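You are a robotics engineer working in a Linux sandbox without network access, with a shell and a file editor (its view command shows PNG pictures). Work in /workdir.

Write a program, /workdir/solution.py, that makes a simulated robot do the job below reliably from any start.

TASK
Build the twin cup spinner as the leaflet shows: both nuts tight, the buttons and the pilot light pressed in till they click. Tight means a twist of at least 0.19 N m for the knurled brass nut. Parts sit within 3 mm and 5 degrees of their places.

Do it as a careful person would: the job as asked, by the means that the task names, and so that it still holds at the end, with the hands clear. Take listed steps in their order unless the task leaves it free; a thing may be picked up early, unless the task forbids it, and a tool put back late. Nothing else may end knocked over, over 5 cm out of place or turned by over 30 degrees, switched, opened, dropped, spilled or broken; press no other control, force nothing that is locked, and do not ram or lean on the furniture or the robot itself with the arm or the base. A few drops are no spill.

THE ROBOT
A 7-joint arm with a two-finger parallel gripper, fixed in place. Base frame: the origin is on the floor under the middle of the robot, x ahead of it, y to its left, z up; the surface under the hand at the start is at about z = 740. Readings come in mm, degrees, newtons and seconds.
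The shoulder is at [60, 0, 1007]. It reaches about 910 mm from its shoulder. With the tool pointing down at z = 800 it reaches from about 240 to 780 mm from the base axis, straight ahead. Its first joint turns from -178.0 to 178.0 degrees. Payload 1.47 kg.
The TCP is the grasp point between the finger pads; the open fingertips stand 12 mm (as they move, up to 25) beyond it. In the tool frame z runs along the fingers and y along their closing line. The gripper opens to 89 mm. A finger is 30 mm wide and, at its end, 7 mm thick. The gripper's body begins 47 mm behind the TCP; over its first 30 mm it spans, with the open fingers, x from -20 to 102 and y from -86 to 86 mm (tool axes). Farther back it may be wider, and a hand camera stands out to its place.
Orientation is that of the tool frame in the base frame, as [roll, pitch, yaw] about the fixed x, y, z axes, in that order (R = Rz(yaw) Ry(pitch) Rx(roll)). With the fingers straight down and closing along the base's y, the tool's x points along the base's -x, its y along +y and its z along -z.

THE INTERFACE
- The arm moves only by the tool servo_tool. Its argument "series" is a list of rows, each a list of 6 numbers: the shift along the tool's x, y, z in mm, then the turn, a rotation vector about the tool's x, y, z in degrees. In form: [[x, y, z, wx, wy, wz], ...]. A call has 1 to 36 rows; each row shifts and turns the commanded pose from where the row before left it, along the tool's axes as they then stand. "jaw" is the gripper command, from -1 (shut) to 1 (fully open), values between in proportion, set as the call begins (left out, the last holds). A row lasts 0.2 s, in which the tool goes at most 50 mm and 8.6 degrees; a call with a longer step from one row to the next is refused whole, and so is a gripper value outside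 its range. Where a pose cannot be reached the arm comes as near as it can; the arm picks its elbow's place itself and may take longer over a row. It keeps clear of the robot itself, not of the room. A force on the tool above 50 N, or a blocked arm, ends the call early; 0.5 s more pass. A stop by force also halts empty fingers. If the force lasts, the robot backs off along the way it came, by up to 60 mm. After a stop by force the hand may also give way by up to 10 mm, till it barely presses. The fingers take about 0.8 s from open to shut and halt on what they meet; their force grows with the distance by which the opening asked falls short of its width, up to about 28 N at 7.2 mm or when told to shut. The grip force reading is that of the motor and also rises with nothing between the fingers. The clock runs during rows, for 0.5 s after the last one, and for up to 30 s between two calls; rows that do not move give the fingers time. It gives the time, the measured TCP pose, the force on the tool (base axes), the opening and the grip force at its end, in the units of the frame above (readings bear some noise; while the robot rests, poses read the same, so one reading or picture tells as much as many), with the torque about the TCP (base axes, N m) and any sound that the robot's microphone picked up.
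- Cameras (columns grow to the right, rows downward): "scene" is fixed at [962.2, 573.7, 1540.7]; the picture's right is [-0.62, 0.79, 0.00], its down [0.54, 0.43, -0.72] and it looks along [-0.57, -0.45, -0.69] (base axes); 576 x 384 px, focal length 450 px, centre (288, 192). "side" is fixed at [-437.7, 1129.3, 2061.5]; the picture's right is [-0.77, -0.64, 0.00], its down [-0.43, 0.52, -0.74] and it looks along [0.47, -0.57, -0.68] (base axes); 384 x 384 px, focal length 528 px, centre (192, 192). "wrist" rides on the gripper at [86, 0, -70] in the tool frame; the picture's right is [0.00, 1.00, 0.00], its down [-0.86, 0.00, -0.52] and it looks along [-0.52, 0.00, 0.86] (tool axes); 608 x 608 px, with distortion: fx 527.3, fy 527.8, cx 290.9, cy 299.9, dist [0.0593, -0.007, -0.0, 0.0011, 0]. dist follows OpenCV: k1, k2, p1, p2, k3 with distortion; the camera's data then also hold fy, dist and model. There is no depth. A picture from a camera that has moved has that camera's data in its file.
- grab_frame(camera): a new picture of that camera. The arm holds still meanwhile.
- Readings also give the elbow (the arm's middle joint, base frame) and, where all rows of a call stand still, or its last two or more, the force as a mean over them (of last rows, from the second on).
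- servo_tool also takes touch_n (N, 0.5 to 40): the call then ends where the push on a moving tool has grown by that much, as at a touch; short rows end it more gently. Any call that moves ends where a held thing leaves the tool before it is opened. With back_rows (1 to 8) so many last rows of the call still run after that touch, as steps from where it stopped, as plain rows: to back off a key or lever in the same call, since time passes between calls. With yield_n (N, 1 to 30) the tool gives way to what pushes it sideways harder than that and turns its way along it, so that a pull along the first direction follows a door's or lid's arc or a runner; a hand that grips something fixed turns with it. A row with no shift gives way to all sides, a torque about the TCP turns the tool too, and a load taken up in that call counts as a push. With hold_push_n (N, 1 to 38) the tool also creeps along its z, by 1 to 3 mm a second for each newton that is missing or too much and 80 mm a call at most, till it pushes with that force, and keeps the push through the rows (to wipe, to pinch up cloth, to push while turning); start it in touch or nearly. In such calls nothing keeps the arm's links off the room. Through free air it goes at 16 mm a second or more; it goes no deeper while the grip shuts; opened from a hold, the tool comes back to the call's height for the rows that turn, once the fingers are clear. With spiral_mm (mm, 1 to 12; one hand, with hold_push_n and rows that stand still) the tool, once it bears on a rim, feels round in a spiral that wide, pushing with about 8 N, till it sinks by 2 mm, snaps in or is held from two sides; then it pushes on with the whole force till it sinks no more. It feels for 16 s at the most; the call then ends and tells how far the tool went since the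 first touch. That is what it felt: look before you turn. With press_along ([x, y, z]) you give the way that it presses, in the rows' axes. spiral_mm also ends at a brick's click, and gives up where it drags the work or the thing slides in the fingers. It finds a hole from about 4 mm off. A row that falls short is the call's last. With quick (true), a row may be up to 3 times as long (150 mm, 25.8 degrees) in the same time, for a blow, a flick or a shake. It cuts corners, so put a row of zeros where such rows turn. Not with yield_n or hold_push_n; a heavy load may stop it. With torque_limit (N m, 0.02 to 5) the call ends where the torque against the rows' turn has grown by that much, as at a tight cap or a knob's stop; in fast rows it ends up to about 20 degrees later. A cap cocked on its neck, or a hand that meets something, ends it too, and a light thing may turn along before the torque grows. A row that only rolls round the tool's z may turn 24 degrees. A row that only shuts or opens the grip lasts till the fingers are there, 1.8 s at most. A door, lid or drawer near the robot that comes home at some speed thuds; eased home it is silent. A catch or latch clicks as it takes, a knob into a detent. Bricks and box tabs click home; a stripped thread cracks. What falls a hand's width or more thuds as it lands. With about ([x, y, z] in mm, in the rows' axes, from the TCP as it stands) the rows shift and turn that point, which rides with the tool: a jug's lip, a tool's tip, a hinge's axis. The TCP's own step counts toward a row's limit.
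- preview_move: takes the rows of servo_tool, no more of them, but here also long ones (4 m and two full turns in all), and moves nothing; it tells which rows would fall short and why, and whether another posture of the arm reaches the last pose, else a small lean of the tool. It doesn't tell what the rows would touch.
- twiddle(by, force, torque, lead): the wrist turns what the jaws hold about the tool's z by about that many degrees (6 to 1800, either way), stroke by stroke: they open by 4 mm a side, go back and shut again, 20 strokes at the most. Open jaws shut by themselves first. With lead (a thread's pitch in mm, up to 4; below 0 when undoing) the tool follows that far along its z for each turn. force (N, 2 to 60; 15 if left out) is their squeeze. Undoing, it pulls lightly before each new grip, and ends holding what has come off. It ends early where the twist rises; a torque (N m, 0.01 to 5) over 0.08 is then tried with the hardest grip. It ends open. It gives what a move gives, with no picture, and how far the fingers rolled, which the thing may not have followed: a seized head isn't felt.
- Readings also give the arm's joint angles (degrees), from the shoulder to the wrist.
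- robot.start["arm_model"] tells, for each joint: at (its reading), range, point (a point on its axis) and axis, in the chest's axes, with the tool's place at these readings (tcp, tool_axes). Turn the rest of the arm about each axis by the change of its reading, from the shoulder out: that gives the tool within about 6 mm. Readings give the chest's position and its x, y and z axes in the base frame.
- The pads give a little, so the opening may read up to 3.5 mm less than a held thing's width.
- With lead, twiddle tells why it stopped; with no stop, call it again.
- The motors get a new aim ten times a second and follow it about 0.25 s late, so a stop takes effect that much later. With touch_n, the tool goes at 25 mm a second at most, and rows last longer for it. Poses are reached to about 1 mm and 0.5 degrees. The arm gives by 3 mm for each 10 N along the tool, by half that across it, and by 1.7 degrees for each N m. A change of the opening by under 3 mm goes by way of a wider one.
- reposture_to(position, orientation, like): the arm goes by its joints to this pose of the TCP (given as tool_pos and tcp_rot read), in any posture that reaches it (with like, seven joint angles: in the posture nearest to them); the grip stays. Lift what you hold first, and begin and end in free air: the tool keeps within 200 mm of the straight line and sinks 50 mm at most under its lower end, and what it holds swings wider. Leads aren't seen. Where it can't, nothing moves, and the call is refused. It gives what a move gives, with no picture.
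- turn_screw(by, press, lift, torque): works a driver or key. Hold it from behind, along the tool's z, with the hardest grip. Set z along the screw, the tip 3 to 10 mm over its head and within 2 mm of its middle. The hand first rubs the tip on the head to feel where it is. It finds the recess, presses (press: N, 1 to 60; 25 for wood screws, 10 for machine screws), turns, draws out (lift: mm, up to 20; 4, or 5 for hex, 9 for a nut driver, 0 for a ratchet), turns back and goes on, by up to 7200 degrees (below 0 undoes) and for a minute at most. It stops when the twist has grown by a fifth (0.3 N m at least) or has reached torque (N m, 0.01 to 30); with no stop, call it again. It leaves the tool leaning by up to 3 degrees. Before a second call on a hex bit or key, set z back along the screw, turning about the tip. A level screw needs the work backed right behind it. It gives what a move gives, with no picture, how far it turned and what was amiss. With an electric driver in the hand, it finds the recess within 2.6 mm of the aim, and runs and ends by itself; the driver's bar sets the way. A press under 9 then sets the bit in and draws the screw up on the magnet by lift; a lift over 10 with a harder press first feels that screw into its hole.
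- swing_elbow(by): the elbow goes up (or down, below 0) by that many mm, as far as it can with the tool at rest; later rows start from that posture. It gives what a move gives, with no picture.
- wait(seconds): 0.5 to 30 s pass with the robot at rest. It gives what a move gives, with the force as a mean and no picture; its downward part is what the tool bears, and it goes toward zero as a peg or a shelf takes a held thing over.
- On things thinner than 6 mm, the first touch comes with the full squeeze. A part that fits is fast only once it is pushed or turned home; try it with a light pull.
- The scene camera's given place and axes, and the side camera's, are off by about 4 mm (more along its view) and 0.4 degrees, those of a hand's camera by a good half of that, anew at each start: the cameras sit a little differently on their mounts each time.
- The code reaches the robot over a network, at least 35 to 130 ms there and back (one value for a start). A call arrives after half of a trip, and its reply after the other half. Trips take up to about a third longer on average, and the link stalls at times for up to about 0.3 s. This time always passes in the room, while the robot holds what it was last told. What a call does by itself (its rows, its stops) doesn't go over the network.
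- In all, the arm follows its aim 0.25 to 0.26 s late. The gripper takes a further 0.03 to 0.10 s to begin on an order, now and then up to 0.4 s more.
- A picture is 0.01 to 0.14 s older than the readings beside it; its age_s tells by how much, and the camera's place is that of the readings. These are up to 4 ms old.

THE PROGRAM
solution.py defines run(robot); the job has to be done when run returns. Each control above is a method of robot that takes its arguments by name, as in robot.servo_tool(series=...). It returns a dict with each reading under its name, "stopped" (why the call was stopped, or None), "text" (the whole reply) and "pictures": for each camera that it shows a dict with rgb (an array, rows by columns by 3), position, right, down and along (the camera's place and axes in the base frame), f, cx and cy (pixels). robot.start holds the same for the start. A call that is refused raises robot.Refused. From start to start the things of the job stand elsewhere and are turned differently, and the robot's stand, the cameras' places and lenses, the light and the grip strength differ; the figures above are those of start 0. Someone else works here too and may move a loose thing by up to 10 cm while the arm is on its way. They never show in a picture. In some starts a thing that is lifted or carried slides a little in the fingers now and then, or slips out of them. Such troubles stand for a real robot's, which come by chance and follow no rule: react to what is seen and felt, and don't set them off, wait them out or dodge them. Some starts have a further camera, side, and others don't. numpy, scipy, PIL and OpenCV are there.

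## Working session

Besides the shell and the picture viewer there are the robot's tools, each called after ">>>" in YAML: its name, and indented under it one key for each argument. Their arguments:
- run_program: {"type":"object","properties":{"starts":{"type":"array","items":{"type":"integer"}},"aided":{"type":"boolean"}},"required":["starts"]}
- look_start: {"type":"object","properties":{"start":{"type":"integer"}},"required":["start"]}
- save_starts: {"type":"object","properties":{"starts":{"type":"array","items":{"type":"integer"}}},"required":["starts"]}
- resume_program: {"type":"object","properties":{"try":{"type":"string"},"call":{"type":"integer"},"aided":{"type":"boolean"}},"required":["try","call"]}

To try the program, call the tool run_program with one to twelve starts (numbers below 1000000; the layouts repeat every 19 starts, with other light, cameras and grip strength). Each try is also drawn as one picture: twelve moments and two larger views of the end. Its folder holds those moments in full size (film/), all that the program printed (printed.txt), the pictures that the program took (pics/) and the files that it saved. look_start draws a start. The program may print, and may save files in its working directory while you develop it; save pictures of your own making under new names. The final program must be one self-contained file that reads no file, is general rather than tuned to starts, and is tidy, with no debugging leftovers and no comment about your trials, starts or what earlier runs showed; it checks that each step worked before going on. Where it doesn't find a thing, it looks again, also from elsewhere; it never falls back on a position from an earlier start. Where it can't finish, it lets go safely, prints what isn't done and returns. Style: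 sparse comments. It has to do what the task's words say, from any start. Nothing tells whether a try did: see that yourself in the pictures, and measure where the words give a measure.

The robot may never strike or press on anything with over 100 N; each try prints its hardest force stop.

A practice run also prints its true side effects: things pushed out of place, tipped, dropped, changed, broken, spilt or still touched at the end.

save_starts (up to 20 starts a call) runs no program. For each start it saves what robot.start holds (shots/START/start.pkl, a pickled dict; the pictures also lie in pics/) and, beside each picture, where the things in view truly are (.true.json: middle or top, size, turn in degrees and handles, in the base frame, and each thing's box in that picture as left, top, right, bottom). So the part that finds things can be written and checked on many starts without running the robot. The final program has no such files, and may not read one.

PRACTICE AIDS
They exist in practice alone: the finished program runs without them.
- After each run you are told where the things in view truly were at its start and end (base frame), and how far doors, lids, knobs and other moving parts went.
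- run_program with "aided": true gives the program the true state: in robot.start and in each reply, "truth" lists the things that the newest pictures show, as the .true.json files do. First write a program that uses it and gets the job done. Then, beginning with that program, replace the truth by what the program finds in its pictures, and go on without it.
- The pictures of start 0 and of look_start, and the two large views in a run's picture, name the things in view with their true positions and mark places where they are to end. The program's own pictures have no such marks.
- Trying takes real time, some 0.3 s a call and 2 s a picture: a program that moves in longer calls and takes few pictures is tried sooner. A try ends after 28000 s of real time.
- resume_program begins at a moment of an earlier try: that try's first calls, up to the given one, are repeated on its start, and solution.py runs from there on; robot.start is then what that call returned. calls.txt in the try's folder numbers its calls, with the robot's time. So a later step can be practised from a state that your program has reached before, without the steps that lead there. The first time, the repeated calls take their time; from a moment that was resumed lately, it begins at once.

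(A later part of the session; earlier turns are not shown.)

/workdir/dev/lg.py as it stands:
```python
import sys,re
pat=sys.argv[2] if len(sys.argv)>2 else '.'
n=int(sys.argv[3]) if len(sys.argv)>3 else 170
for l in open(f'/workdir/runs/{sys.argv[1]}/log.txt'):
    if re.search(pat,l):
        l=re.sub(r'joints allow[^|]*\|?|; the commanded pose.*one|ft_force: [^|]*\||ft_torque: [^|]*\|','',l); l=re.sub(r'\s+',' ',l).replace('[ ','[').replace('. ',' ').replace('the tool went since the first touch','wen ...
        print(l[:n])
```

>>> run_program:
  starts: [43,58,59,60,61,62,63,64,65,66,67,68]

```text
start 43: the program ran to its end; ended at 1746 s after 910 calls; force stops 0; side effects: none; picture: runs/022_start43/film.png
truly, at the start (base frame, mm): motor hood middle [524.0, 218.0, 801.0], turned -94.0 degrees; gear motor middle [604.0, 354.0, 778.0], turned -176.0 degrees; spacer tube middle [410.0, 380.0, 799.0], turned -90.0 degrees; roller post middle [330.0, 20.0, 775.0], turned -90.0 degrees; roller middle [435.0, -195.0, 766.0], turned -168.0 degrees; roller middle [435.0, -255.0, 766.0], turned -168.0 degrees; drip pan middle [318.0, -189.0, 760.0], turned 6.0 degrees; orange foam arm middle [585.0, -285.0, 782.0], turned 90.0 degrees; gear motor middle [339.0, 450.0, 766.0], turned 21.0 degrees; spacer tube middle [410.0, 320.0, 799.0], turned -90.0 degrees; roller post middle [330.0, -50.0, 775.0], turned -90.0 degrees; roller middle [435.0, -315.0, 766.0], turned -168.0 degrees; roller middle [435.0, -375.0, 766.0], turned -168.0 degrees; drip pan middle [363.0, -369.0, 760.0], turned 141.0 degrees; orange foam arm middle [505.0, -285.0, 782.0], turned 90.0 degrees; knurled brass nut middle [531.0, 460.0, 747.0], turned 140.0 degrees
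truly, at the end (base frame, mm): motor hood middle [491.0, 125.0, 807.0], turned -90.0 degrees; gear motor middle [532.0, 106.0, 814.0], turned -90.0 degrees; spacer tube middle [405.0, 124.0, 805.0], turned -136.0 degrees; roller post middle [532.0, -12.0, 781.0], turned -90.0 degrees; roller middle [544.0, -13.0, 799.0], turned 1.0 degrees; roller middle [521.0, -13.0, 799.0], turned 179.0 degrees; drip pan middle [533.0, -85.0, 766.0], turned -90.0 degrees; orange foam arm middle [449.0, -17.0, 815.0], turned 89.0 degrees; gear motor middle [448.0, 106.0, 814.0], turned -90.0 degrees; spacer tube middle [574.0, 123.0, 805.0], turned -122.0 degrees; roller post middle [449.0, -12.0, 781.0], turned -90.0 degrees; roller middle [460.0, -12.0, 799.0], turned 2.0 degrees; roller middle [437.0, -12.0, 799.0], turned 2.0 degrees; drip pan middle [449.0, -86.0, 766.0], turned 90.0 degrees; orange foam arm middle [532.0, -16.0, 815.0], turned 90.0 degrees; knurled brass nut middle [406.0, 124.0, 863.0], turned 103.0 degrees
The spinner is built.

start 58: the program ran to its end; ended at 1974 s after 1073 calls; force stops 0; side effects: none; picture: runs/022_start58/film.png
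truly, at the start (base frame, mm): motor hood middle [500.0, 168.0, 801.0], turned -90.0 degrees; gear motor middle [614.0, 311.0, 778.0], turned -70.0 degrees; spacer tube middle [410.0, 330.0, 799.0], turned -90.0 degrees; roller post middle [330.0, -30.0, 775.0], turned -90.0 degrees; roller middle [435.0, -245.0, 766.0], turned -168.0 degrees; roller middle [435.0, -305.0, 766.0], turned -168.0 degrees; drip pan middle [286.0, -227.0, 759.0], turned -89.0 degrees; orange foam arm middle [585.0, -335.0, 782.0], turned 90.0 degrees; gear motor middle [337.0, 421.0, 766.0], turned 162.0 degrees; spacer tube middle [410.0, 270.0, 799.0], turned -90.0 degrees; roller post middle [330.0, -100.0, 775.0], turned -90.0 degrees; roller middle [435.0, -365.0, 766.0], turned -168.0 degrees; roller middle [435.0, -425.0, 766.0], turned -168.0 degrees; drip pan middle [376.0, -502.0, 755.0], turned -19.0 degrees; orange foam arm middle [505.0, -335.0, 782.0], turned 90.0 degrees; knurled brass nut middle [276.0, 281.0, 753.0], turned 86.0 degrees
truly, at the end (base frame, mm): motor hood middle [491.0, 75.0, 807.0], turned -90.0 degrees; gear motor middle [532.0, 56.0, 814.0], turned -90.0 degrees; spacer tube middle [406.0, 73.0, 805.0], turned -141.0 degrees; roller post middle [533.0, -62.0, 781.0], turned -90.0 degrees; roller middle [544.0, -61.0, 799.0], turned 0.0 degrees; roller middle [521.0, -62.0, 799.0], turned 1.0 degrees; drip pan middle [533.0, -137.0, 766.0], turned -90.0 degrees; orange foam arm middle [448.0, -67.0, 815.0], turned 89.0 degrees; gear motor middle [448.0, 56.0, 814.0], turned -90.0 degrees; spacer tube middle [574.0, 75.0, 805.0], turned -110.0 degrees; roller post middle [449.0, -62.0, 781.0], turned -90.0 degrees; roller middle [460.0, -62.0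, 799.0], turned 1.0 degrees; roller middle [437.0, -61.0, 799.0], turned 4.0 degrees; drip pan middle [448.0, -135.0, 766.0], turned -90.0 degrees; orange foam arm middle [533.0, -65.0, 815.0], turned 89.0 degrees; knurled brass nut middle [406.0, 74.0, 863.0], turned -138.0 degrees
Trying again: the fingers missed the button
The spinner is built.

start 59: the program ran to its end; ended at 1795 s after 978 calls; force stops 0; side effects: none; picture: runs/022_start59/film.png
truly, at the start (base frame, mm): motor hood middle [305.0, 472.0, 801.0], turned -45.0 degrees; gear motor middle [298.0, 629.0, 778.0], turned -45.0 degrees; spacer tube middle [127.0, 523.0, 799.0], turned -45.0 degrees; roller post middle [325.0, 212.0, 775.0], turned -45.0 degrees; roller middle [552.0, 134.0, 766.0], turned -122.0 degrees; roller middle [594.0, 92.0, 766.0], turned -122.0 degrees; drip pan middle [565.0, -67.0, 760.0], turned -60.0 degrees; orange foam arm middle [721.0, 177.0, 782.0], turned 135.0 degrees; gear motor middle [154.0, 665.0, 771.0], turned -142.0 degrees; spacer tube middle [170.0, 481.0, 799.0], turned -45.0 degrees; roller post middle [375.0, 163.0, 775.0], turned -45.0 degrees; roller middle [636.0, 49.0, 766.0], turned -122.0 degrees; roller middle [679.0, 7.0, 766.0], turned -122.0 degrees; drip pan middle [672.0, -101.0, 754.0], turned -134.0 degrees; orange foam arm middle [665.0, 120.0, 782.0], turned 135.0 degrees; knurled brass nut middle [77.0, 528.0, 759.0], turned 89.0 degrees
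truly, at the end (base frame, mm): motor hood middle [366.0, 399.0, 807.0], turned -45.0 degrees; gear motor middle [407.0, 416.0, 814.0], turned -45.0 degrees; spacer tube middle [305.0, 339.0, 805.0], turned -91.0 degrees; roller post middle [491.0, 332.0, 781.0], turned -45.0 degrees; roller middle [500.0, 340.0, 799.0], turned -157.0 degrees; roller middle [483.0, 324.0, 799.0], turned -136.0 degrees; drip pan middle [543.0, 280.0, 766.0], turned -45.0 degrees; orange foam arm middle [435.0, 269.0, 815.0], turned 134.0 degrees; gear motor middle [348.0, 357.0, 814.0], turned -45.0 degrees; spacer tube middle [424.0, 457.0, 805.0], turned -77.0 degrees; roller post middle [432.0, 273.0, 781.0], turned -45.0 degrees; roller middle [440.0, 280.0, 799.0], turned 46.0 degrees; roller middle [424.0, 265.0, 799.0], turned 52.0 degrees; drip pan middle [483.0, 221.0, 766.0], turned 135.0 degrees; orange foam arm middle [494.0, 329.0, 815.0], turned 135.0 degrees; knurled brass nut middle [305.0, 339.0, 863.0], turned 41.0 degrees
The spinner is built.

start 60: the program ran to its end; ended at 2118 s after 1169 calls; force stops 0; side effects: none; picture: runs/022_start60/film.png
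truly, at the start (base frame, mm): motor hood middle [235.0, 543.0, 801.0], turned -45.0 degrees; gear motor middle [-33.0, 599.0, 766.0], turned 130.0 degrees; spacer tube middle [57.0, 594.0, 799.0], turned -45.0 degrees; roller post middle [255.0, 283.0, 775.0], turned -45.0 degrees; roller middle [481.0, 205.0, 766.0], turned -120.0 degrees; roller middle [523.0, 163.0, 766.0], turned -120.0 degrees; drip pan middle [390.0, 129.0, 760.0], turned -45.0 degrees; orange foam arm middle [651.0, 247.0, 782.0], turned 135.0 degrees; gear motor middle [103.0, 634.0, 778.0], turned 47.0 degrees; spacer tube middle [99.0, 552.0, 799.0], turned -45.0 degrees; roller post middle [304.0, 233.0, 775.0], turned -45.0 degrees; roller middle [566.0, 120.0, 766.0], turned -120.0 degrees; roller middle [608.0, 78.0, 766.0], turned -120.0 degrees; drip pan middle [684.0, 25.0, 754.0], turned 96.0 degrees; orange foam arm middle [594.0, 191.0, 782.0], turned 135.0 degrees; knurled brass nut middle [170.0, 778.0, 750.0], turned 25.0 degrees
truly, at the end (base frame, mm): motor hood middle [294.0, 470.0, 807.0], turned -45.0 degrees; gear motor middle [278.0, 428.0, 814.0], turned -45.0 degrees; spacer tube middle [235.0, 410.0, 805.0], turned -92.0 degrees; roller post middle [421.0, 403.0, 781.0], turned 135.0 degrees; roller middle [429.0, 412.0, 799.0], turned 54.0 degrees; roller middle [413.0, 395.0, 799.0], turned 60.0 degrees; drip pan middle [472.0, 351.0, 766.0], turned -45.0 degrees; orange foam arm middle [364.0, 341.0, 816.0], turned 136.0 degrees; gear motor middle [337.0, 487.0, 814.0], turned -45.0 degrees; spacer tube middle [354.0, 529.0, 805.0], turned -77.0 degrees; roller post middle [361.0, 344.0, 781.0], turned -45.0 degrees; roller middle [370.0, 352.0, 799.0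], turned 62.0 degrees; roller middle [353.0, 336.0, 799.0], turned -139.0 degrees; drip pan middle [413.0, 292.0, 766.0], turned 135.0 degrees; orange foam arm middle [424.0, 400.0, 815.0], turned 133.0 degrees; knurled brass nut middle [235.0, 410.0, 863.0], turned -176.0 degrees
Trying again: stopped in row 8: the held thing left the tool; the commanded pose is now the measured one
solution.py:1920: UserWarning: Gimbal lock detected. Setting third angle to zero since it is not possible to uniquely determine all angles.
  views = self.inspect(part)
Trying again: the nut is not in the fingers as it was
Trying again: the nut is not in the fingers as it was
Trying again: the nut is not in the fingers as it was
Trying again: there is no free way
The spinner is built.

start 61: the program ran to its end; ended at 2481 s after 1295 calls; force stops 0; side effects: none; picture: runs/022_start61/film.png
truly, at the start (base frame, mm): motor hood middle [199.0, 578.0, 801.0], turned -45.0 degrees; gear motor middle [65.0, 794.0, 763.0], turned -129.0 degrees; spacer tube middle [21.0, 629.0, 799.0], turned -45.0 degrees; roller post middle [219.0, 318.0, 775.0], turned -45.0 degrees; roller middle [445.0, 240.0, 766.0], turned -121.0 degrees; roller middle [488.0, 198.0, 766.0], turned -121.0 degrees; drip pan middle [361.0, 151.0, 760.0], turned 92.0 degrees; orange foam arm middle [615.0, 283.0, 782.0], turned 135.0 degrees; gear motor middle [16.0, 713.0, 772.0], turned -129.0 degrees; spacer tube middle [64.0, 587.0, 799.0], turned -45.0 degrees; roller post middle [269.0, 269.0, 775.0], turned -45.0 degrees; roller middle [530.0, 156.0, 766.0], turned -121.0 degrees; roller middle [573.0, 113.0, 766.0], turned -122.0 degrees; drip pan middle [526.0, -10.0, 758.0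], turned -84.0 degrees; orange foam arm middle [559.0, 226.0, 782.0], turned 135.0 degrees; knurled brass nut middle [-110.0, 612.0, 747.0], turned -58.0 degrees
truly, at the end (base frame, mm): motor hood middle [259.0, 506.0, 807.0], turned -45.0 degrees; gear motor middle [242.0, 463.0, 814.0], turned -45.0 degrees; spacer tube middle [199.0, 446.0, 805.0], turned -94.0 degrees; roller post middle [385.0, 438.0, 781.0], turned 135.0 degrees; roller middle [393.0, 446.0, 799.0], turned -145.0 degrees; roller middle [377.0, 430.0, 799.0], turned -136.0 degrees; drip pan middle [438.0, 386.0, 766.0], turned 135.0 degrees; orange foam arm middle [328.0, 377.0, 815.0], turned 136.0 degrees; gear motor middle [301.0, 522.0, 814.0], turned -45.0 degrees; spacer tube middle [318.0, 564.0, 805.0], turned -79.0 degrees; roller post middle [326.0, 379.0, 781.0], turned -45.0 degrees; roller middle [334.0, 387.0, 799.0], turned -136.0 degrees; roller middle [318.0, 371.0, 799.0], turned 46.0 degrees; drip pan middle [378.0, 327.0, 766.0], turned -45.0 degrees; orange foam arm middle [388.0, 436.0, 815.0], turned 135.0 degrees; knurled brass nut middle [199.0, 446.0, 863.0], turned -106.0 degrees
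Trying again: stopped in row 3: the held thing left the tool; the commanded pose is now the measured one
Trying again: the held thing left the tool; the commanded pose is now the measured one
Trying again: the drip pan has moved
Trying again: the held thing left the tool; the commanded pose is now the measured one
The spinner is built.

start 62: the program ran to its end; ended at 2008 s after 1102 calls; force stops 0; side effects: none; picture: runs/022_start62/film.png
truly, at the start (base frame, mm): motor hood middle [524.0, 218.0, 801.0], turned -94.0 degrees; gear motor middle [604.0, 354.0, 778.0], turned -176.0 degrees; spacer tube middle [410.0, 380.0, 799.0], turned -90.0 degrees; roller post middle [330.0, 20.0, 775.0], turned -90.0 degrees; roller middle [435.0, -195.0, 766.0], turned -168.0 degrees; roller middle [435.0, -255.0, 766.0], turned -168.0 degrees; drip pan middle [318.0, -189.0, 760.0], turned 6.0 degrees; orange foam arm middle [585.0, -285.0, 782.0], turned 90.0 degrees; gear motor middle [339.0, 450.0, 766.0], turned 21.0 degrees; spacer tube middle [410.0, 320.0, 799.0], turned -90.0 degrees; roller post middle [330.0, -50.0, 775.0], turned -90.0 degrees; roller middle [435.0, -315.0, 766.0], turned -168.0 degrees; roller middle [435.0, -375.0, 766.0], turned -168.0 degrees; drip pan middle [363.0, -369.0, 760.0], turned 141.0 degrees; orange foam arm middle [505.0, -285.0, 782.0], turned 90.0 degrees; knurled brass nut middle [531.0, 460.0, 747.0], turned 140.0 degrees
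truly, at the end (base frame, mm): motor hood middle [491.0, 124.0, 807.0], turned -90.0 degrees; gear motor middle [532.0, 107.0, 814.0], turned -90.0 degrees; spacer tube middle [406.0, 124.0, 805.0], turned -135.0 degrees; roller post middle [532.0, -12.0, 781.0], turned -90.0 degrees; roller middle [544.0, -12.0, 799.0], turned 172.0 degrees; roller middle [521.0, -12.0, 799.0], turned 179.0 degrees; drip pan middle [532.0, -86.0, 766.0], turned 90.0 degrees; orange foam arm middle [448.0, -17.0, 815.0], turned 88.0 degrees; gear motor middle [448.0, 106.0, 814.0], turned -90.0 degrees; spacer tube middle [575.0, 125.0, 805.0], turned -121.0 degrees; roller post middle [448.0, -12.0, 781.0], turned -90.0 degrees; roller middle [459.0, -12.0, 799.0], turned -135.0 degrees; roller middle [436.0, -12.0, 799.0], turned 179.0 degrees; drip pan middle [449.0, -86.0, 766.0], turned 90.0 degrees; orange foam arm middle [532.0, -16.0, 815.0], turned 91.0 degrees; knurled brass nut middle [406.0, 124.0, 863.0], turned 87.0 degrees
Trying again: stopped in row 3: the held thing left the tool; the commanded pose is now the measured one
Trying again: the held thing left the tool; the commanded pose is now the measured one
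Trying again: the held thing left the tool; the commanded pose is now the measured one
Trying again: the held thing left the tool; the commanded pose is now the measured one
Trying again: the fingers met something beside the foam arm
The spinner is built.

start 63: the program ran to its end; ended at 1905 s after 998 calls; force stops 0; side effects: none; picture: runs/022_start63/film.png
truly, at the start (base frame, mm): motor hood middle [270.0, 578.0, 801.0], turned -45.0 degrees; gear motor middle [349.0, 747.0, 766.0], turned 28.0 degrees; spacer tube middle [92.0, 629.0, 799.0], turned -45.0 degrees; roller post middle [290.0, 318.0, 775.0], turned -45.0 degrees; roller middle [516.0, 240.0, 766.0], turned -126.0 degrees; roller middle [559.0, 198.0, 766.0], turned -126.0 degrees; drip pan middle [375.0, 197.0, 760.0], turned -11.0 degrees; orange foam arm middle [686.0, 283.0, 782.0], turned 135.0 degrees; gear motor middle [-10.0, 639.0, 763.0], turned -136.0 degrees; spacer tube middle [134.0, 587.0, 799.0], turned -45.0 degrees; roller post middle [339.0, 269.0, 775.0], turned -45.0 degrees; roller middle [601.0, 156.0, 766.0], turned -126.0 degrees; roller middle [643.0, 113.0, 766.0], turned -126.0 degrees; drip pan middle [588.0, -18.0, 758.0], turned -17.0 degrees; orange foam arm middle [629.0, 226.0, 782.0], turned 135.0 degrees; knurled brass nut middle [167.0, 371.0, 750.0], turned 116.0 degrees
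truly, at the end (base frame, mm): motor hood middle [330.0, 506.0, 807.0], turned -45.0 degrees; gear motor middle [372.0, 522.0, 814.0], turned -45.0 degrees; spacer tube middle [270.0, 445.0, 805.0], turned -91.0 degrees; roller post middle [456.0, 439.0, 781.0], turned -45.0 degrees; roller middle [464.0, 447.0, 799.0], turned -149.0 degrees; roller middle [447.0, 431.0, 799.0], turned -136.0 degrees; drip pan middle [508.0, 386.0, 766.0], turned -45.0 degrees; orange foam arm middle [400.0, 376.0, 815.0], turned 135.0 degrees; gear motor middle [313.0, 463.0, 814.0], turned -45.0 degrees; spacer tube middle [389.0, 565.0, 805.0], turned -76.0 degrees; roller post middle [396.0, 379.0, 781.0], turned -45.0 degrees; roller middle [405.0, 387.0, 799.0], turned 128.0 degrees; roller middle [388.0, 371.0, 799.0], turned -137.0 degrees; drip pan middle [449.0, 327.0, 766.0], turned -45.0 degrees; orange foam arm middle [459.0, 436.0, 815.0], turned 135.0 degrees; knurled brass nut middle [389.0, 564.0, 863.0], turned -65.0 degrees
The spinner is built.

start 64: the program ran to its end; ended at 1973 s after 1036 calls; force stops 0; side effects: none; picture: runs/022_start64/film.png
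truly, at the start (base frame, mm): motor hood middle [270.0, 508.0, 801.0], turned -45.0 degrees; gear motor middle [57.0, 657.0, 766.0], turned -167.0 degrees; spacer tube middle [92.0, 559.0, 799.0], turned -45.0 degrees; roller post middle [290.0, 247.0, 775.0], turned -45.0 degrees; roller middle [516.0, 170.0, 766.0], turned -125.0 degrees; roller middle [559.0, 127.0, 766.0], turned -125.0 degrees; drip pan middle [396.0, 134.0, 760.0], turned -41.0 degrees; orange foam arm middle [686.0, 212.0, 782.0], turned 135.0 degrees; gear motor middle [343.0, 679.0, 766.0], turned -120.0 degrees; spacer tube middle [134.0, 516.0, 799.0], turned -45.0 degrees; roller post middle [339.0, 198.0, 775.0], turned -45.0 degrees; roller middle [601.0, 85.0, 766.0], turned -125.0 degrees; roller middle [643.0, 42.0, 766.0], turned -125.0 degrees; drip pan middle [580.0, -17.0, 760.0], turned -66.0 degrees; orange foam arm middle [629.0, 156.0, 782.0], turned 135.0 degrees; knurled brass nut middle [246.0, 607.0, 759.0], turned -163.0 degrees
truly, at the end (base frame, mm): motor hood middle [330.0, 435.0, 807.0], turned -45.0 degrees; gear motor middle [313.0, 392.0, 814.0], turned -44.0 degrees; spacer tube middle [270.0, 375.0, 805.0], turned -92.0 degrees; roller post middle [456.0, 368.0, 781.0], turned -45.0 degrees; roller middle [464.0, 376.0, 799.0], turned 46.0 degrees; roller middle [448.0, 360.0, 799.0], turned 51.0 degrees; drip pan middle [508.0, 316.0, 766.0], turned -45.0 degrees; orange foam arm middle [399.0, 306.0, 815.0], turned 135.0 degrees; gear motor middle [372.0, 452.0, 814.0], turned -45.0 degrees; spacer tube middle [389.0, 493.0, 805.0], turned -61.0 degrees; roller post middle [396.0, 308.0, 781.0], turned -45.0 degrees; roller middle [405.0, 316.0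, 799.0], turned 46.0 degrees; roller middle [388.0, 300.0, 799.0], turned 72.0 degrees; drip pan middle [448.0, 257.0, 766.0], turned -45.0 degrees; orange foam arm middle [459.0, 365.0, 815.0], turned 135.0 degrees; knurled brass nut middle [389.0, 494.0, 863.0], turned 165.0 degrees
Trying again: the nut has moved
Trying again: reposture_to was refused: it found no way there; nothing moved
The spinner is built.

start 65: the program ran to its end; ended at 1952 s after 1045 calls; force stops 0; side effects: none; picture: runs/022_start65/film.png
truly, at the start (base frame, mm): motor hood middle [463.0, 331.0, 801.0], turned 83.0 degrees; gear motor middle [533.0, 452.0, 778.0], turned 23.0 degrees; spacer tube middle [410.0, 480.0, 799.0], turned -90.0 degrees; roller post middle [330.0, 120.0, 775.0], turned -90.0 degrees; roller middle [435.0, -95.0, 766.0], turned -162.0 degrees; roller middle [435.0, -155.0, 766.0], turned -162.0 degrees; drip pan middle [372.0, -346.0, 755.0], turned 156.0 degrees; orange foam arm middle [585.0, -185.0, 782.0], turned 90.0 degrees; gear motor middle [409.0, 559.0, 766.0], turned -141.0 degrees; spacer tube middle [410.0, 420.0, 799.0], turned -90.0 degrees; roller post middle [330.0, 50.0, 775.0], turned -90.0 degrees; roller middle [435.0, -215.0, 766.0], turned -162.0 degrees; roller middle [435.0, -275.0, 766.0], turned -162.0 degrees; drip pan middle [487.0, -350.0, 754.0], turned -168.0 degrees; orange foam arm middle [505.0, -185.0, 782.0], turned 90.0 degrees; knurled brass nut middle [450.0, 480.0, 759.0], turned 79.0 degrees
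truly, at the end (base frame, mm): motor hood middle [491.0, 225.0, 807.0], turned -90.0 degrees; gear motor middle [532.0, 206.0, 814.0], turned -90.0 degrees; spacer tube middle [406.0, 224.0, 805.0], turned -149.0 degrees; roller post middle [532.0, 88.0, 781.0], turned 90.0 degrees; roller middle [543.0, 88.0, 799.0], turned 1.0 degrees; roller middle [520.0, 88.0, 799.0], turned 1.0 degrees; drip pan middle [448.0, 14.0, 766.0], turned -90.0 degrees; orange foam arm middle [448.0, 84.0, 815.0], turned 90.0 degrees; gear motor middle [448.0, 206.0, 814.0], turned -90.0 degrees; spacer tube middle [574.0, 224.0, 805.0], turned -128.0 degrees; roller post middle [448.0, 88.0, 781.0], turned -90.0 degrees; roller middle [460.0, 87.0, 799.0], turned 2.0 degrees; roller middle [437.0, 87.0, 799.0], turned 179.0 degrees; drip pan middle [532.0, 13.0, 766.0], turned -90.0 degrees; orange foam arm middle [532.0, 84.0, 815.0], turned 89.0 degrees; knurled brass nut middle [574.0, 224.0, 863.0], turned 51.0 degrees
Trying again: the button met something on its way
The spinner is built.

start 66: the program ran to its end; ended at 2156 s after 1140 calls; force stops 0; side effects: none; picture: runs/022_start66/film.png
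truly, at the start (base frame, mm): motor hood middle [235.0, 614.0, 801.0], turned -45.0 degrees; gear motor middle [-54.0, 692.0, 766.0], turned 172.0 degrees; spacer tube middle [57.0, 665.0, 799.0], turned -45.0 degrees; roller post middle [255.0, 354.0, 775.0], turned -45.0 degrees; roller middle [481.0, 276.0, 766.0], turned -120.0 degrees; roller middle [523.0, 233.0, 766.0], turned -120.0 degrees; drip pan middle [411.0, 176.0, 760.0], turned -126.0 degrees; orange foam arm middle [651.0, 318.0, 782.0], turned 135.0 degrees; gear motor middle [250.0, 749.0, 778.0], turned -19.0 degrees; spacer tube middle [99.0, 622.0, 799.0], turned -45.0 degrees; roller post middle [304.0, 304.0, 775.0], turned -45.0 degrees; roller middle [566.0, 191.0, 766.0], turned -120.0 degrees; roller middle [608.0, 148.0, 766.0], turned -120.0 degrees; drip pan middle [523.0, 113.0, 760.0], turned -45.0 degrees; orange foam arm middle [594.0, 262.0, 782.0], turned 135.0 degrees; knurled brass nut middle [-3.0, 560.0, 759.0], turned 6.0 degrees
truly, at the end (base frame, mm): motor hood middle [294.0, 541.0, 807.0], turned -45.0 degrees; gear motor middle [277.0, 498.0, 814.0], turned -45.0 degrees; spacer tube middle [234.0, 481.0, 805.0], turned -84.0 degrees; roller post middle [421.0, 474.0, 781.0], turned 135.0 degrees; roller middle [429.0, 482.0, 799.0], turned 45.0 degrees; roller middle [413.0, 466.0, 799.0], turned 47.0 degrees; drip pan middle [472.0, 421.0, 766.0], turned -45.0 degrees; orange foam arm middle [364.0, 411.0, 815.0], turned 135.0 degrees; gear motor middle [337.0, 558.0, 814.0], turned -45.0 degrees; spacer tube middle [354.0, 599.0, 805.0], turned -76.0 degrees; roller post middle [361.0, 414.0, 781.0], turned -45.0 degrees; roller middle [369.0, 422.0,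 799.0], turned -167.0 degrees; roller middle [353.0, 406.0, 799.0], turned -136.0 degrees; drip pan middle [413.0, 362.0, 766.0], turned 135.0 degrees; orange foam arm middle [423.0, 472.0, 815.0], turned 135.0 degrees; knurled brass nut middle [235.0, 481.0, 863.0], turned -28.0 degrees
Trying again: stopped in row 1: the held thing left the tool; the commanded pose is now the measured one
Trying again: the fingers missed the pilot light
Trying again: the held thing left the tool; the commanded pose is now the measured one
The spinner is built.

start 67: the program ran to its end; ended at 719 s after 429 calls; force stops 0; side effects: none; picture: runs/022_start67/film.png
truly, at the start (base frame, mm): motor hood middle [341.0, 578.0, 801.0], turned -45.0 degrees; gear motor middle [410.0, 762.0, 766.0], turned 15.0 degrees; spacer tube middle [163.0, 629.0, 799.0], turned -45.0 degrees; roller post middle [361.0, 318.0, 775.0], turned -45.0 degrees; roller middle [587.0, 240.0, 766.0], turned -121.0 degrees; roller middle [629.0, 198.0, 766.0], turned -121.0 degrees; drip pan middle [528.0, 132.0, 760.0], turned 152.0 degrees; orange foam arm middle [757.0, 283.0, 782.0], turned 135.0 degrees; gear motor middle [196.0, 722.0, 778.0], turned 136.0 degrees; spacer tube middle [205.0, 587.0, 799.0], turned -45.0 degrees; roller post middle [410.0, 269.0, 775.0], turned -45.0 degrees; roller middle [672.0, 156.0, 766.0], turned -121.0 degrees; roller middle [714.0, 113.0, 766.0], turned -121.0 degrees; drip pan middle [669.0, 81.0, 760.0], turned 131.0 degrees; orange foam arm middle [700.0, 226.0, 782.0], turned 135.0 degrees; knurled brass nut middle [130.0, 703.0, 747.0], turned -29.0 degrees
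truly, at the end (base frame, mm): motor hood middle [401.0, 506.0, 807.0], turned -45.0 degrees; gear motor middle [443.0, 522.0, 814.0], turned -45.0 degrees; spacer tube middle [341.0, 445.0, 805.0], turned -76.0 degrees; roller post middle [361.0, 318.0, 775.0], turned -45.0 degrees; roller middle [587.0, 240.0, 766.0], turned -126.0 degrees; roller middle [629.0, 198.0, 766.0], turned -126.0 degrees; drip pan middle [528.0, 132.0, 760.0], turned 152.0 degrees; orange foam arm middle [757.0, 283.0, 782.0], turned 135.0 degrees; gear motor middle [383.0, 463.0, 814.0], turned -45.0 degrees; spacer tube middle [460.0, 565.0, 805.0], turned -58.0 degrees; roller post middle [410.0, 269.0, 775.0], turned -45.0 degrees; roller middle [672.0, 156.0, 766.0], turned -126.0 degrees; roller middle [714.0, 113.0, 766.0], turned -126.0 degrees; drip pan middle [669.0, 81.0, 760.0], turned 131.0 degrees; orange foam arm middle [700.0, 226.0, 782.0], turned 135.0 degrees; knurled brass nut middle [130.0, 703.0, 747.0], turned -29.0 degrees
Trying again: stopped in row 8: the held thing left the tool; the commanded pose is now the measured one
Trying again: there is no free way
Trying again: there is no free way
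Trying again: there is no free way
Trying again: there is no free way
Trying again: there is no free way
Trying again: there is no free way
Trying again: there is no free way
Trying again: there is no free way
Trying again: there is no free way
Trying again: there is no free way
Trying again: there is no free way
Trying again: there is no free way
Trying again: there is no free way
Trying again: there is no free way
Trying again: there is no free way
Giving up: the nut could not be built in
Not done: nut, nut, pilot light, button, button, roller post, roller post, roller, roller, roller, roller, drip pan, drip pan, foam arm, foam arm

start 68: the program ran to its end; ended at 2237 s after 1170 calls; force stops 0; side effects: none; picture: runs/022_start68/film.png
truly, at the start (base frame, mm): motor hood middle [270.0, 649.0, 801.0], turned -45.0 degrees; gear motor middle [180.0, 826.0, 778.0], turned 57.0 degrees; spacer tube middle [92.0, 700.0, 799.0], turned -45.0 degrees; roller post middle [290.0, 389.0, 775.0], turned -45.0 degrees; roller middle [516.0, 311.0, 766.0], turned -122.0 degrees; roller middle [559.0, 269.0, 766.0], turned -122.0 degrees; drip pan middle [665.0, 92.0, 755.0], turned -32.0 degrees; orange foam arm middle [686.0, 354.0, 782.0], turned 135.0 degrees; gear motor middle [23.0, 732.0, 766.0], turned 6.0 degrees; spacer tube middle [134.0, 658.0, 799.0], turned -45.0 degrees; roller post middle [339.0, 339.0, 775.0], turned -45.0 degrees; roller middle [601.0, 226.0, 766.0], turned -122.0 degrees; roller middle [643.0, 184.0, 766.0], turned -122.0 degrees; drip pan middle [567.0, 79.0, 760.0], turned -41.0 degrees; orange foam arm middle [629.0, 297.0, 782.0], turned 135.0 degrees; knurled brass nut middle [315.0, 805.0, 749.0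], turned -19.0 degrees
truly, at the end (base frame, mm): motor hood middle [330.0, 576.0, 807.0], turned -45.0 degrees; gear motor middle [372.0, 593.0, 814.0], turned -45.0 degrees; spacer tube middle [270.0, 516.0, 805.0], turned -92.0 degrees; roller post middle [456.0, 509.0, 781.0], turned 135.0 degrees; roller middle [464.0, 518.0, 799.0], turned 45.0 degrees; roller middle [448.0, 501.0, 799.0], turned 49.0 degrees; drip pan middle [448.0, 397.0, 766.0], turned 135.0 degrees; orange foam arm middle [398.0, 447.0, 815.0], turned 135.0 degrees; gear motor middle [312.0, 533.0, 814.0], turned -45.0 degrees; spacer tube middle [389.0, 635.0, 805.0], turned -48.0 degrees; roller post middle [396.0, 449.0, 781.0], turned -45.0 degrees; roller middle [404.0, 458.0, 799.0], turned -137.0 degrees; roller middle [388.0, 441.0, 799.0], turned -135.0 degrees; drip pan middle [509.0, 457.0, 766.0], turned 135.0 degrees; orange foam arm middle [458.0, 507.0, 815.0], turned 135.0 degrees; knurled brass nut middle [389.0, 635.0, 863.0], turned 119.0 degrees
The spinner is built.
```

```bash
cd /workdir && python3 dev/rep.py 022 | cut -c1-330; python3 dev/lg.py 022_start67 '.' 200 | grep -n -B8 -A22 'TROUBLE stopped' | cut -c1-200 | head -50
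```

```text
022_start43 [910|2307s T1060/7 T1060/7 T192/4! b1.03 z-0.53 | T1060/7 T1060/7 T41/2! b1.03 z-0.39 | P16s P16s P16s b1.02
022_start58 [1073|2428s T1060/7 T1060/7 T120/3! b1.01 z-0.17 | T740/5 T1100/7 T459/5! b1.01 z-0.06 | P16s < the fingers missed the b> b1.00 P16s P16s b1.02
022_start59 [978|2264s T1090/7 T1041/8! b1.00 z-0.09 | T1050/7 T1050/7 T153/5! b1.00 z-0.19 | P16s P16s P16s b1.04
022_start60 [1169|2524s < stopped in row 8: the he> b1.00 < the nut is not in the fi> b1.01 < the nut is not in the fi> b1.03 T1070/7 T1070/7 T31/2! b1.00 z-0.01 | < the nut is not in the fi> < there is no free way > b1.00 T1050/7 T1050/7 T85/3! b1.00 z-0.26 | spiral b1.03 P16s P16s P16s b1.00
022_start61 [1295|3039s spiral b1.03 T1070/7 T1070/7 T235/4? 0.26 N m  W9 W5! W7! W9! W10! b1.00 z-0.28 | T1050/7 T1050/7 T656/10! b1.03 z-0.13 | < stopped in row 3: the he> b1.08 P16s P16s thud < the held thing left the > b1.00 P16s < the drip pan has moved > b1.00 < the held thing left the > b1.02 b1.00
022_start62 [1102|2413s T1060/7 T1060/7 T163/4! b1.03 z-0.43 | T1060/7 T1060/7 T163/4! b1.01 z-0.45 | P16s P16s P16s < stopped in row 3: the he> b1.00 < the held thing left the > b1.00 < the held thing left the > b1.02 < the held thing left the > b1.02 < the fingers met somethin> b1.00 b1.00
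022_start63 [998|2326s T1070/7 T1070/7 T41/2! b1.01 z0.01 | T1060/7 T1060/7 T62/2! b1.04 z-0.25 | P16s P16s P16s b1.00
022_start64 [1036|2490s < the nut has moved > b1.02 T1080/7 T1080/7 T17/2! b1.00 z-0.2 | < reposture_to was refused> b1.01 T1050/7 T1050/7 T362/8! b1.02 z0.05 | P16s P16s P16s b1.00
022_start65 [1045|2476s T1090/7 T1090/7 T11/2! b1.01 z-0.07 | T1050/7 T1050/7 T154/4! b1.00 z-0.07 | P16s P16s < the button met something> b1.00 P16s b1.02
022_start66 [1140|2726s < stopped in row 1: the he> b1.00 T1070/7 T1070/7 T710/7 W0! W1! b1.00 z-0.15 | T1060/7 T1060/7 T760/9 W0! W1! b1.01 z-0.58 | < the fingers missed the p> b1.00 P16s spiral b1.03 P16s P16s < the held thing left the > b1.02 b1.02
022_start67 [427|1192s < stopped in row 8: the he> b1.00 < there is no free way > < there is no free way > < there is no free way > < there is no free way > < there is no free way > < there is no free way > < there is no free way > < there is no free way > < there is no free way > < there is no free way > < there is no free way 
022_start68 [1170|2747s W9 W9 W11! W0! W1! b1.01 z-0.29 | T1090/7 T1097/9 T149/7! b1.04 z-0.15 | P16s P16s P16s spiral b1.00 spiral b1.00 b1.00
{'placed motor': [0.77, 1.02, 0.57], 'placed spacer tube': [1.58, 0.67, 0.67], 'placed hood': [1.16, 0.52, 0.78], 'placed nut': [0.62, 0.81, 0.76], 'placed roller post': [1.26, 0.79, 0.71], 'placed roller': [1.38, 1.31, 0.52], 'placed drip pan': [1.43, 3.07, 0.49], 'placed foam arm': [1.62, 0.87, 0.45], 'audit roller post': [0.9
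31-[131|648s] inhand [-0 -0.8 0 ] [-0.17 -0.14 0.25] 0.41 27.90 [34] 
32-[136|655s] lower [1.12 0.45 0.03] [0.8, 0.3, 1.4] True 
33-[138|657s] ==== place 0 motor robot time 228.30 [80.4, 61.9, -3.2, 46.8, -28.2, 74.9, 11.9] 
34-[146|667s] inspect motor [30.6 255.1 25.8 -0 -0 -150.6] 0.67 15.90 [35, 36] 
35-[146|667s] plan motor True [31.4 255.6 58.8 -180 -15 29.4] [42 107 95 180 -15 90.] 46 64.00 16.00 
36-[150|673s] pregrasp [0.1 -0.2 0.2 0 -0.1 0.1] 0.64 [37] 
37-[152|677s] closed 46.00 46 [0.3 -0.3 -0.6 -0 0 0.2] [1.2, 0.6, -0.6] 
38-[153|679s] !! servo_tool width: 0.0 | stopped in row 8: the held thing left the tool 
39:[153|679s] TROUBLE stopped in row 8: the held thing left the tool 
40-[169|699s] spot motor [((0.6), [30.0, 255.0, 26.0])] 
41-[175|707s] inspect motor [30.4 254.8 25.9 0 -0 -150.7] 0.71 22.98 [42, 43] 
42-[189|725s] board [-0.1 0 0 0 -0 0 ] 0.80 0.80 
43-[189|725s] ==== place 0 motor robot time 299.70 [43.5, 34.9, -0.3, 65.1, 0.0, 80.0, -28.1] 
44-[195|734s] inspect motor [30 254.4 25.8 -0 -0 -150.9] 0.59 12.93 [48, 49] 
45-[195|735s] plan motor True [30.9 254.9 58.9 180 15 -150.9] [42 107 95 180 15 -90.] 46 64.00 16.00 
46-[199|739s] pregrasp [-0.1 0 0.2 -0 0 0.1] 0.83 [50] 
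47-[201|743s] closed 45.90 46 [0.6 -0.2 -0.9 0.4 0 0.1] [-0.4, 0.1, -0.1] 
48-[204|751s] inhand [-0.1 -0.3 -0 ] [0.45 -0.13 -0.09] 0.78 45.90 [51] 
49-[204|751s] inland [-46.15 21.52] 
50-[210|769s] inhand [-0.1 0.3 0 ] [0.07 0.03 -0.08] 0.63 45.90 [52] 
51-[212|778s] lower [0.58 -0.32 -0.13] [0.3, 0.0, -0.2] True 
52-[216|783s] placed motor [0.42 0.02 -0.1 ] [0.43 0.68] 0.74 [53] 
53-[216|783s] ==== place 1 motor robot time 347.40 [46.0, 37.6, 2.5, 77.2, 14.9, 65.1, 86.7] 
54-[224|794s] inspect motor [8.8 421.8 25.9 0 -0 90.9] 0.71 16.25 [54, 55] 
55-[224|795s] plan motor True [-14 409.5 65.4 -180 -15 0.9] [-19.1 118 101.4 -180 -15 -180 ] 20 38.00 65 
56-[228|801s] pregrasp [0.1 0 0.1 0.1 -0 0 ] 0.73 [56] 
57-[230|806s] closed 20.20 20 [-0.4 -0.2 0.4 -0 0.2 -0.1] [0.4, 0.2, 1.3] 
58-[233|814s] inhand [0 -0.5 -0 ] [-0.17 -0.19 0.01] 0.73 20.20 [57] 
59-[233|814s] inland [-6.05 -49.51] 
60-[239|832s] inhand [0 0.5 0.1] [-0.18 0.01 -0.08] 0.77 20.20 [58] 
61-[248|849s] lower [0.47 0.13 0.21] [-0.5, 0.9, 0.1] True 
```

```bash
cd /workdir && python3 dev/lg.py 022_start60 '.' 200 | grep -B5 -A3 'TROUBLE the' | cut -c1-170 | head -60
```

```text
[329|988s] plan nut False [5.8 298 30.4 180 15 30.3] [-23.1 290 29.9 180 -60 0 ] 25.20 43.20 15.00 
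[333|994s] pregrasp [-0.1 -0.2 0.1 0.2 0 0 ] 0.77 [72] 
[335|998s] closed 24.10 25.20 [-0.1 0.2 0.2 0.1 -0 0 ] [-0.3, 0.4, -0.3] 
[338|1003s] inhand [-0 0.1 -0 ] [0.26 -0.15 0.02] 0.79 24.10 [73] 
[341|1010s] inhand [-0 -19.5 0 ] [-2.01 0.04 7.78] 0.21 0.00 [74] 
[341|1010s] TROUBLE the nut is not in the fingers as it was 
[343|1012s] !! servo_tool width: 0.0 | stopped in row 1: the held thing left the tool 
[357|1027s] spot nut [((0.5), [-14.0, 284.0, 13.0])] 
[363|1034s] inspect nut [-14.5 283.6 12.1 179.9 -90 -177.1] 0.49 99.00 [79, 80] 
--
[415|1111s] inspect nut [-11.4 292 6.7 0 0 119.6] 0.79 99.00 [90, 91] 
[415|1113s] plan nut True [-11.4 292 28.2 180 0 29.6] [84 124 132.5 180 0 15 ] 25.20 43.20 0.00 
[419|1117s] pregrasp [0 0.1 0.1 0 -0 -0 ] 0.84 [92] 
[421|1121s] closed 23.90 25.20 [-0.4 0.5 0.2 0.1 -0.2 0.1] [-0.1, 0.8, 0.4] 
[424|1126s] inhand [-0 3.5 -0 ] [5.56 0 15.47] 0.41 0.00 [93] 
[424|1126s] TROUBLE the nut is not in the fingers as it was 
[426|1128s] !! servo_tool width: 0.0 | stopped in row 1: the held thing left the tool 
[440|1140s] spot nut [((0.81), [-12.0, 291.0, 7.0])] 
[446|1149s] inspect nut [-11.2 291.6 7.3 -0 -0 -0.4] 0.82 8.25 [98, 99] 
--
[564|1461s] inspect nut [130.2 429.8 -3 2.3 -32.6 -92.7] 0.52 8.23 [120, 121] 
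[564|1462s] plan nut False [127.9 436.7 19.7 169.8 -13.5 78.2] [-16.5 291.7 29.9 180 -45 -15 ] 25.20 35.20 10.00 
[568|1468s] pregrasp [0.7 -0 0.4 0 0.1 0.1] 0.91 [122] 
[570|1472s] closed 24.70 25.20 [0.5 0.5 -0.8 0.1 -0.1 0.2] [-0.5, 0.7, 0.4] 
[573|1476s] inhand [-0 -22.7 -0 ] [5.86 -0.09 8.69] 0.52 0.00 [123] 
[573|1476s] TROUBLE the nut is not in the fingers as it was 
[575|1477s] !! servo_tool width: 0.0 | stopped in row 1: the held thing left the tool 
[575|1478s] ==== place 6 nut robot time 1049.70 [81.1, 72.0, 3.2, 36.5, -2.2, 54.9, -39.3] 
[575|1479s] TROUBLE there is no free way 
[592|1498s] board [0.1 -0.1 -0 0 -0 -0 ] 0.76 0.76 
[592|1498s] ==== place 6 nut robot time 1076.80 [43.4, 12.0, 0.6, 98.1, -0.3, 70.0, 27.8] 
[604|1511s] spot nut [((0.64), [134.0, 430.0, -3.0])] 
```

```bash
cd /workdir && python3 dev/lg.py 022_start67 '.' 200 | grep -B14 -A8 -m1 'TROUBLE there' | cut -c1-200 | head -50; tail -42 runs/022_start67/calls.txt | head -12
```

```text
[349|1057s] inhand [0 -0 -0.] [-0.14 0.04 3.43] 0.68 52.80 [77] 
[368|1089s] lower [0.51 -0.02 -0.21] [-0.4, -1.1, -0.6] True 
[372|1092s] placed hood [0.73 -0.35 -0.3 ] [0.86 0.31] 0.84 [78] 
[372|1093s] ==== place 5 nut robot time 607.20 [54.3, 29.7, 2.2, 87.0, -1.0, 63.1, 11.7] 
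[383|1102s] inspect nut [92.8 430 -1 -7.1 -48.7 -83.8] 0.73 99.00 [79, 80] 
[383|1103s] plan nut False [84.5 442.2 24 150.5 -15.8 67.9] [-147.1 287.6 32.3 180 -60 60 ] 25.20 31.20 138 
[387|1107s] pregrasp [-0.1 -0 -0 0.2 0.1 0.2] 0.87 [81] 
[389|1111s] closed 24.30 25.20 [0.3 0.9 -0.5 0.2 0.1 0 ] [0.2, 0.3, 0.3] 
[392|1115s] inhand [-0 -0.2 -0 ] [0.97 -0.29 0.51] 0.71 24.30 [82] 
[392|1115s] inland [-104.43 -82.23] 
[396|1120s] refused [82.6, 30.6, -5.3, 101.9, -36.0, 22.2, 0.4] [68 8 1 137 120 36 -146.] every row is in reach None 
[401|1128s] inhand [0 -0.1 0 ] [0.42 -0.02 -0.34] 0.82 24.30 [83] 
[406|1138s] lower [-0.12 -0 0.64] [0.1, 0.2, 1.5] True 
[408|1141s] ==== place 5 nut robot time 658.10 [-15.0, 79.6, 78.6, 150.3, 29.3, -31.5, -112.3] 
[408|1141s] TROUBLE there is no free way 
[410|1145s] ==== place 5 nut robot time 663.30 [-26.7, 73.5, 83.9, 157.5, 34.2, -25.8, -113.1] 
[410|1145s] TROUBLE there is no free way 
[412|1151s] ==== place 5 nut robot time 669.60 [-41.4, 64.3, 89.9, 164.1, 31.2, -15.2, -106.3] 
[412|1151s] TROUBLE there is no free way 
[414|1156s] ==== place 5 nut robot time 677.00 [-60.4, 68.0, 75.3, 163.5, -69.1, 5.4, -29.9] 
[414|1156s] TROUBLE there is no free way 
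[416|1161s] ==== place 5 nut robot time 682.70 [-79.1, 80.7, 84.0, 167.9, -58.3, 24.8, -41.4] 
[416|1161s] TROUBLE there is no free way 
387 628.1 s grab_frame
388 631.3 s servo_tool
389 632.7 s servo_tool
390 634.9 s servo_tool
391 635.9 s wait
392 635.9 s grab_frame
393 639.1 s servo_tool
394 640.5 s servo_tool
395 640.6 s preview_move
396 640.7 s preview_move
397 644.0 s servo_tool
398 645.6 s servo_toolException ignored on flushing sys.stdout:
BrokenPipeError: [Errno 32] Broken pipe
```

```bash
cd /workdir && grep -a 'refused' runs/*/log.txt | cut -c1-260 | tr -s ' ' | grep -v TROUBLE | awk '!s[$3 $4 $5]++' | head -50; grep -ah 'TROUBLE.*refused' runs/*/log.txt | cut -d' ' -f2- | sort | uniq -c
```

```text
runs/012_start14/log.txt:[275|515s] refused [65.1, 28.5, 0.2, 93.8, -18.8, 30.3, 32.2] 
runs/012_start16/log.txt:[210|467s] refused [32.6, 31.6, 5.2, 117.1, 108.4, 41.0, -146.5] 
runs/012_start16/log.txt:[241|513s] refused [58.2, 16.6, 0.9, 111.2, 1.3, 22.3, -2.8] 
runs/012_start17/log.txt:[311|615s] refused [93.9, 11.2, 5.5, 127.3, -23.9, 36.2, -102.1] 
runs/013_start1/log.txt:[266|703s] refused [17.9, -20.4, -1.0, 151.0, 24.8, 31.2, 65.3] 
runs/013_start1/log.txt:[371|1046s] refused [61.3, -15.5, -1.9, 157.8, -25.4, 33.4, -96.1] 
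runs/013_start1/log.txt:[894|1826s] refused [-15.6, -52.2, -2.2, 154.9, 22.3, 81.8, -122.0] 
runs/013_start11/log.txt:[662|1372s] refused [5.7, 14.6, 4.8, 140.9, 100.2, 50.9, -151.9] 
runs/013_start11/log.txt:[669|1385s] refused [34.8, 24.3, -11.4, 109.8, 16.2, 59.2, 28.9] 
runs/013_start11/log.txt:[722|1473s] refused [7.4, 14.8, 3.0, 140.5, 100.1, 51.2, -152.0] 
runs/013_start14/log.txt:[180|413s] refused [94.9, 57.1, 0.4, 36.2, -14.3, 91.7, -70.0] 
runs/014_start1/log.txt:[511|1602s] refused [60.0, -15.6, 0.1, 157.3, -24.6, 34.2, -95.9] 
runs/014_start14/log.txt:[172|635s] refused [94.3, 56.5, 1.7, 37.4, -15.5, 91.6, -69.4] 
runs/014_start6/log.txt:[121|465s] refused [74.3, 60.0, 0.6, 50.3, -28.0, 51.2, -120.0] 
runs/014_start6/log.txt:[337|967s] refused [79.1, -8.4, -3.9, 149.0, -3.6, 36.3, -146.1] 
runs/014_start7/log.txt:[347|1219s] refused [70.8, -22.1, -1.7, 169.4, -36.4, 30.1, -149.0] 
runs/014_start8/log.txt:[544|1993s] refused [51.2, 48.5, -0.1, 66.1, 5.6, 52.1, 86.1] 
runs/015_start21/log.txt:[189|534s] refused [1.3, -12.5, -5.6, 140.0, 36.0, 37.5, 104.9] 
runs/015_start28/log.txt:[187|484s] refused [12.8, 21.5, 59.1, 117.8, 122.6, -22.6, -28.4] 
runs/015_start28/log.txt:[190|487s] refused [22.4, 81.2, 100.2, 30.2, 96.7, -89.0, -117.5] 
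runs/015_start28/log.txt:[523|1160s] refused [9.4, 1.6, -11.6, 130.7, 25.4, 20.8, 141.2] 
runs/015_start28/log.txt:[1084|2445s] refused [82.9, 37.4, -0.3, 105.4, -1.4, -10.9, 1.3] 
runs/015_start28/log.txt:[1211|2618s] refused [88.4, 19.5, -3.4, 128.4, -61.3, 5.7, -107.9] 
runs/015_start31/log.txt:[169|464s] refused [83.2, 20.5, 6.9, 95.6, -33.6, 48.8, -111.3] 
runs/015_start33/log.txt:[323|669s] refused [94.3, 55.1, 1.8, 39.7, -15.4, 90.7, -69.0] 
runs/018_start22/log.txt:[589|1568s] refused [76.2, 57.1, 4.5, 59.2, 20.2, 41.5, -61.3] 
runs/018_start22/log.txt:[795|2066s] refused [89.8, -15.5, 3.4, 150.3, -25.1, 67.8, 90.2] 
runs/018_start22/log.txt:[803|2072s] refused [172.2, -32.5, -51.4, 153.5, -58.3, 95.2, 134.3] 
runs/018_start22/log.txt:[811|2078s] refused [174.5, -33.6, -53.1, 153.2, -58.8, 96.6, 135.2] 
runs/018_start22/log.txt:[813|2079s] refused [158.4, -13.2, -40.0, 142.3, -49.3, 88.5, 144.2] 
runs/018_start22/log.txt:[830|2104s] refused [68.5, -29.8, 2.0, 168.2, 17.4, 31.4, 131.0] 
runs/018_start22/log.txt:[855|2137s] refused [75.9, -17.1, 4.4, 168.3, -72.3, 20.3, -68.2] 
runs/018_start25/log.txt:[116|431s] refused [74.4, 60.4, 0.5, 49.5, -27.8, 51.8, -119.7] 
runs/018_start25/log.txt:[406|941s] refused [78.5, 12.3, -0.2, 129.1, -52.0, 20.2, -100.2] 
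runs/018_start25/log.txt:[544|1179s] refused [83.5, 16.6, 0.9, 128.5, -115.5, 37.9, 143.4] 
runs/018_start27/log.txt:[2024|4715s] refused [-20.0, -43.1, -0.9, 167.6, 61.2, 46.3, -100.8] 
runs/018_start33/log.txt:[288|715s] refused [94.3, 55.0, 2.1, 39.7, -15.7, 90.7, -68.6] 
runs/018_start33/log.txt:[376|875s] refused [64.0, 42.7, -1.4, 57.8, 15.7, 75.1, 105.2] 
runs/018_start34/log.txt:[563|1207s] refused [76.7, 19.5, 2.3, 102.2, 10.8, 67.7, 45.9] 
runs/018_start34/log.txt:[571|1216s] refused [57.7, 6.0, 61.2, 152.5, -89.2, 65.8, 143.7] 
runs/018_start34/log.txt:[593|1239s] refused [84.8, -10.3, -1.9, 117.6, -0.5, 72.8, 145.2] 
runs/020_start40/log.txt:[656|2226s] refused [91.6, -46.2, 3.4, 151.7, -22.8, 75.0, 118.9] [128. -61. 0. 168. -50. 76. 100.] would fall short: row 15, 17, 20, 22, 23 (row 15: the arm would meet the robot's body; short by 3.0 mm and 3.0 degrees; no clear pos
runs/020_start40/log.txt:[1453|3549s] refused [87.5, -51.0, 3.4, 154.1, -21.4, 79.5, 119.8] [128. -65. 0. 168. -48. 85. 104.] would fall short: row 20, 23 (row 20: the arm would meet the robot's body; short by 3.0 mm and 3.0 degrees; no clear posture reache
runs/020_start40/log.txt:[1594|3727s] refused [105.7, 29.6, -0.8, 88.6, -52.6, 68.1, 109.0] [119. 23. -2. 98. -53. 67. 112.] every row is in reach None 
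runs/020_start40/log.txt:[1600|3730s] refused [113.1, 23.1, 5.0, 97.9, -55.0, 69.1, 113.2] [124. 30. -1. 85. -39. 94. 130.] every row is in reach None 
runs/020_start40/log.txt:[1678|3862s] refused [105.9, 29.9, -0.8, 88.2, -52.4, 68.4, 109.1] [119. 23. -2. 98. -53. 67. 112.] every row is in reach None 
runs/020_start40/log.txt:[1684|3865s] refused [113.3, 23.0, 5.0, 97.9, -54.8, 69.3, 113.1] [124. 30. -1. 85. -39. 94. 130.] every row is in reach None 
runs/020_start40/log.txt:[1770|4010s] refused [105.6, 29.5, -0.8, 88.7, -52.3, 68.2, 108.9] [119. 23. -2. 98. -53. 67. 112.] every row is in reach None 
runs/020_start40/log.txt:[1776|4012s] refused [113.4, 23.1, 5.0, 98.3, -55.4, 68.9, 113.9] [124. 30. -1. 85. -39. 94. 130.] every row is in reach None 
runs/020_start40/log.txt:[1862|4154s] refused [106.0, 29.5, -1.4, 88.8, -52.2, 67.8, 109.0] [119. 23. -2. 98. -53. 67. 112.] every row is in reach None 
     12 TROUBLE reposture_to was refused: it found no way there; nothing moved 
```

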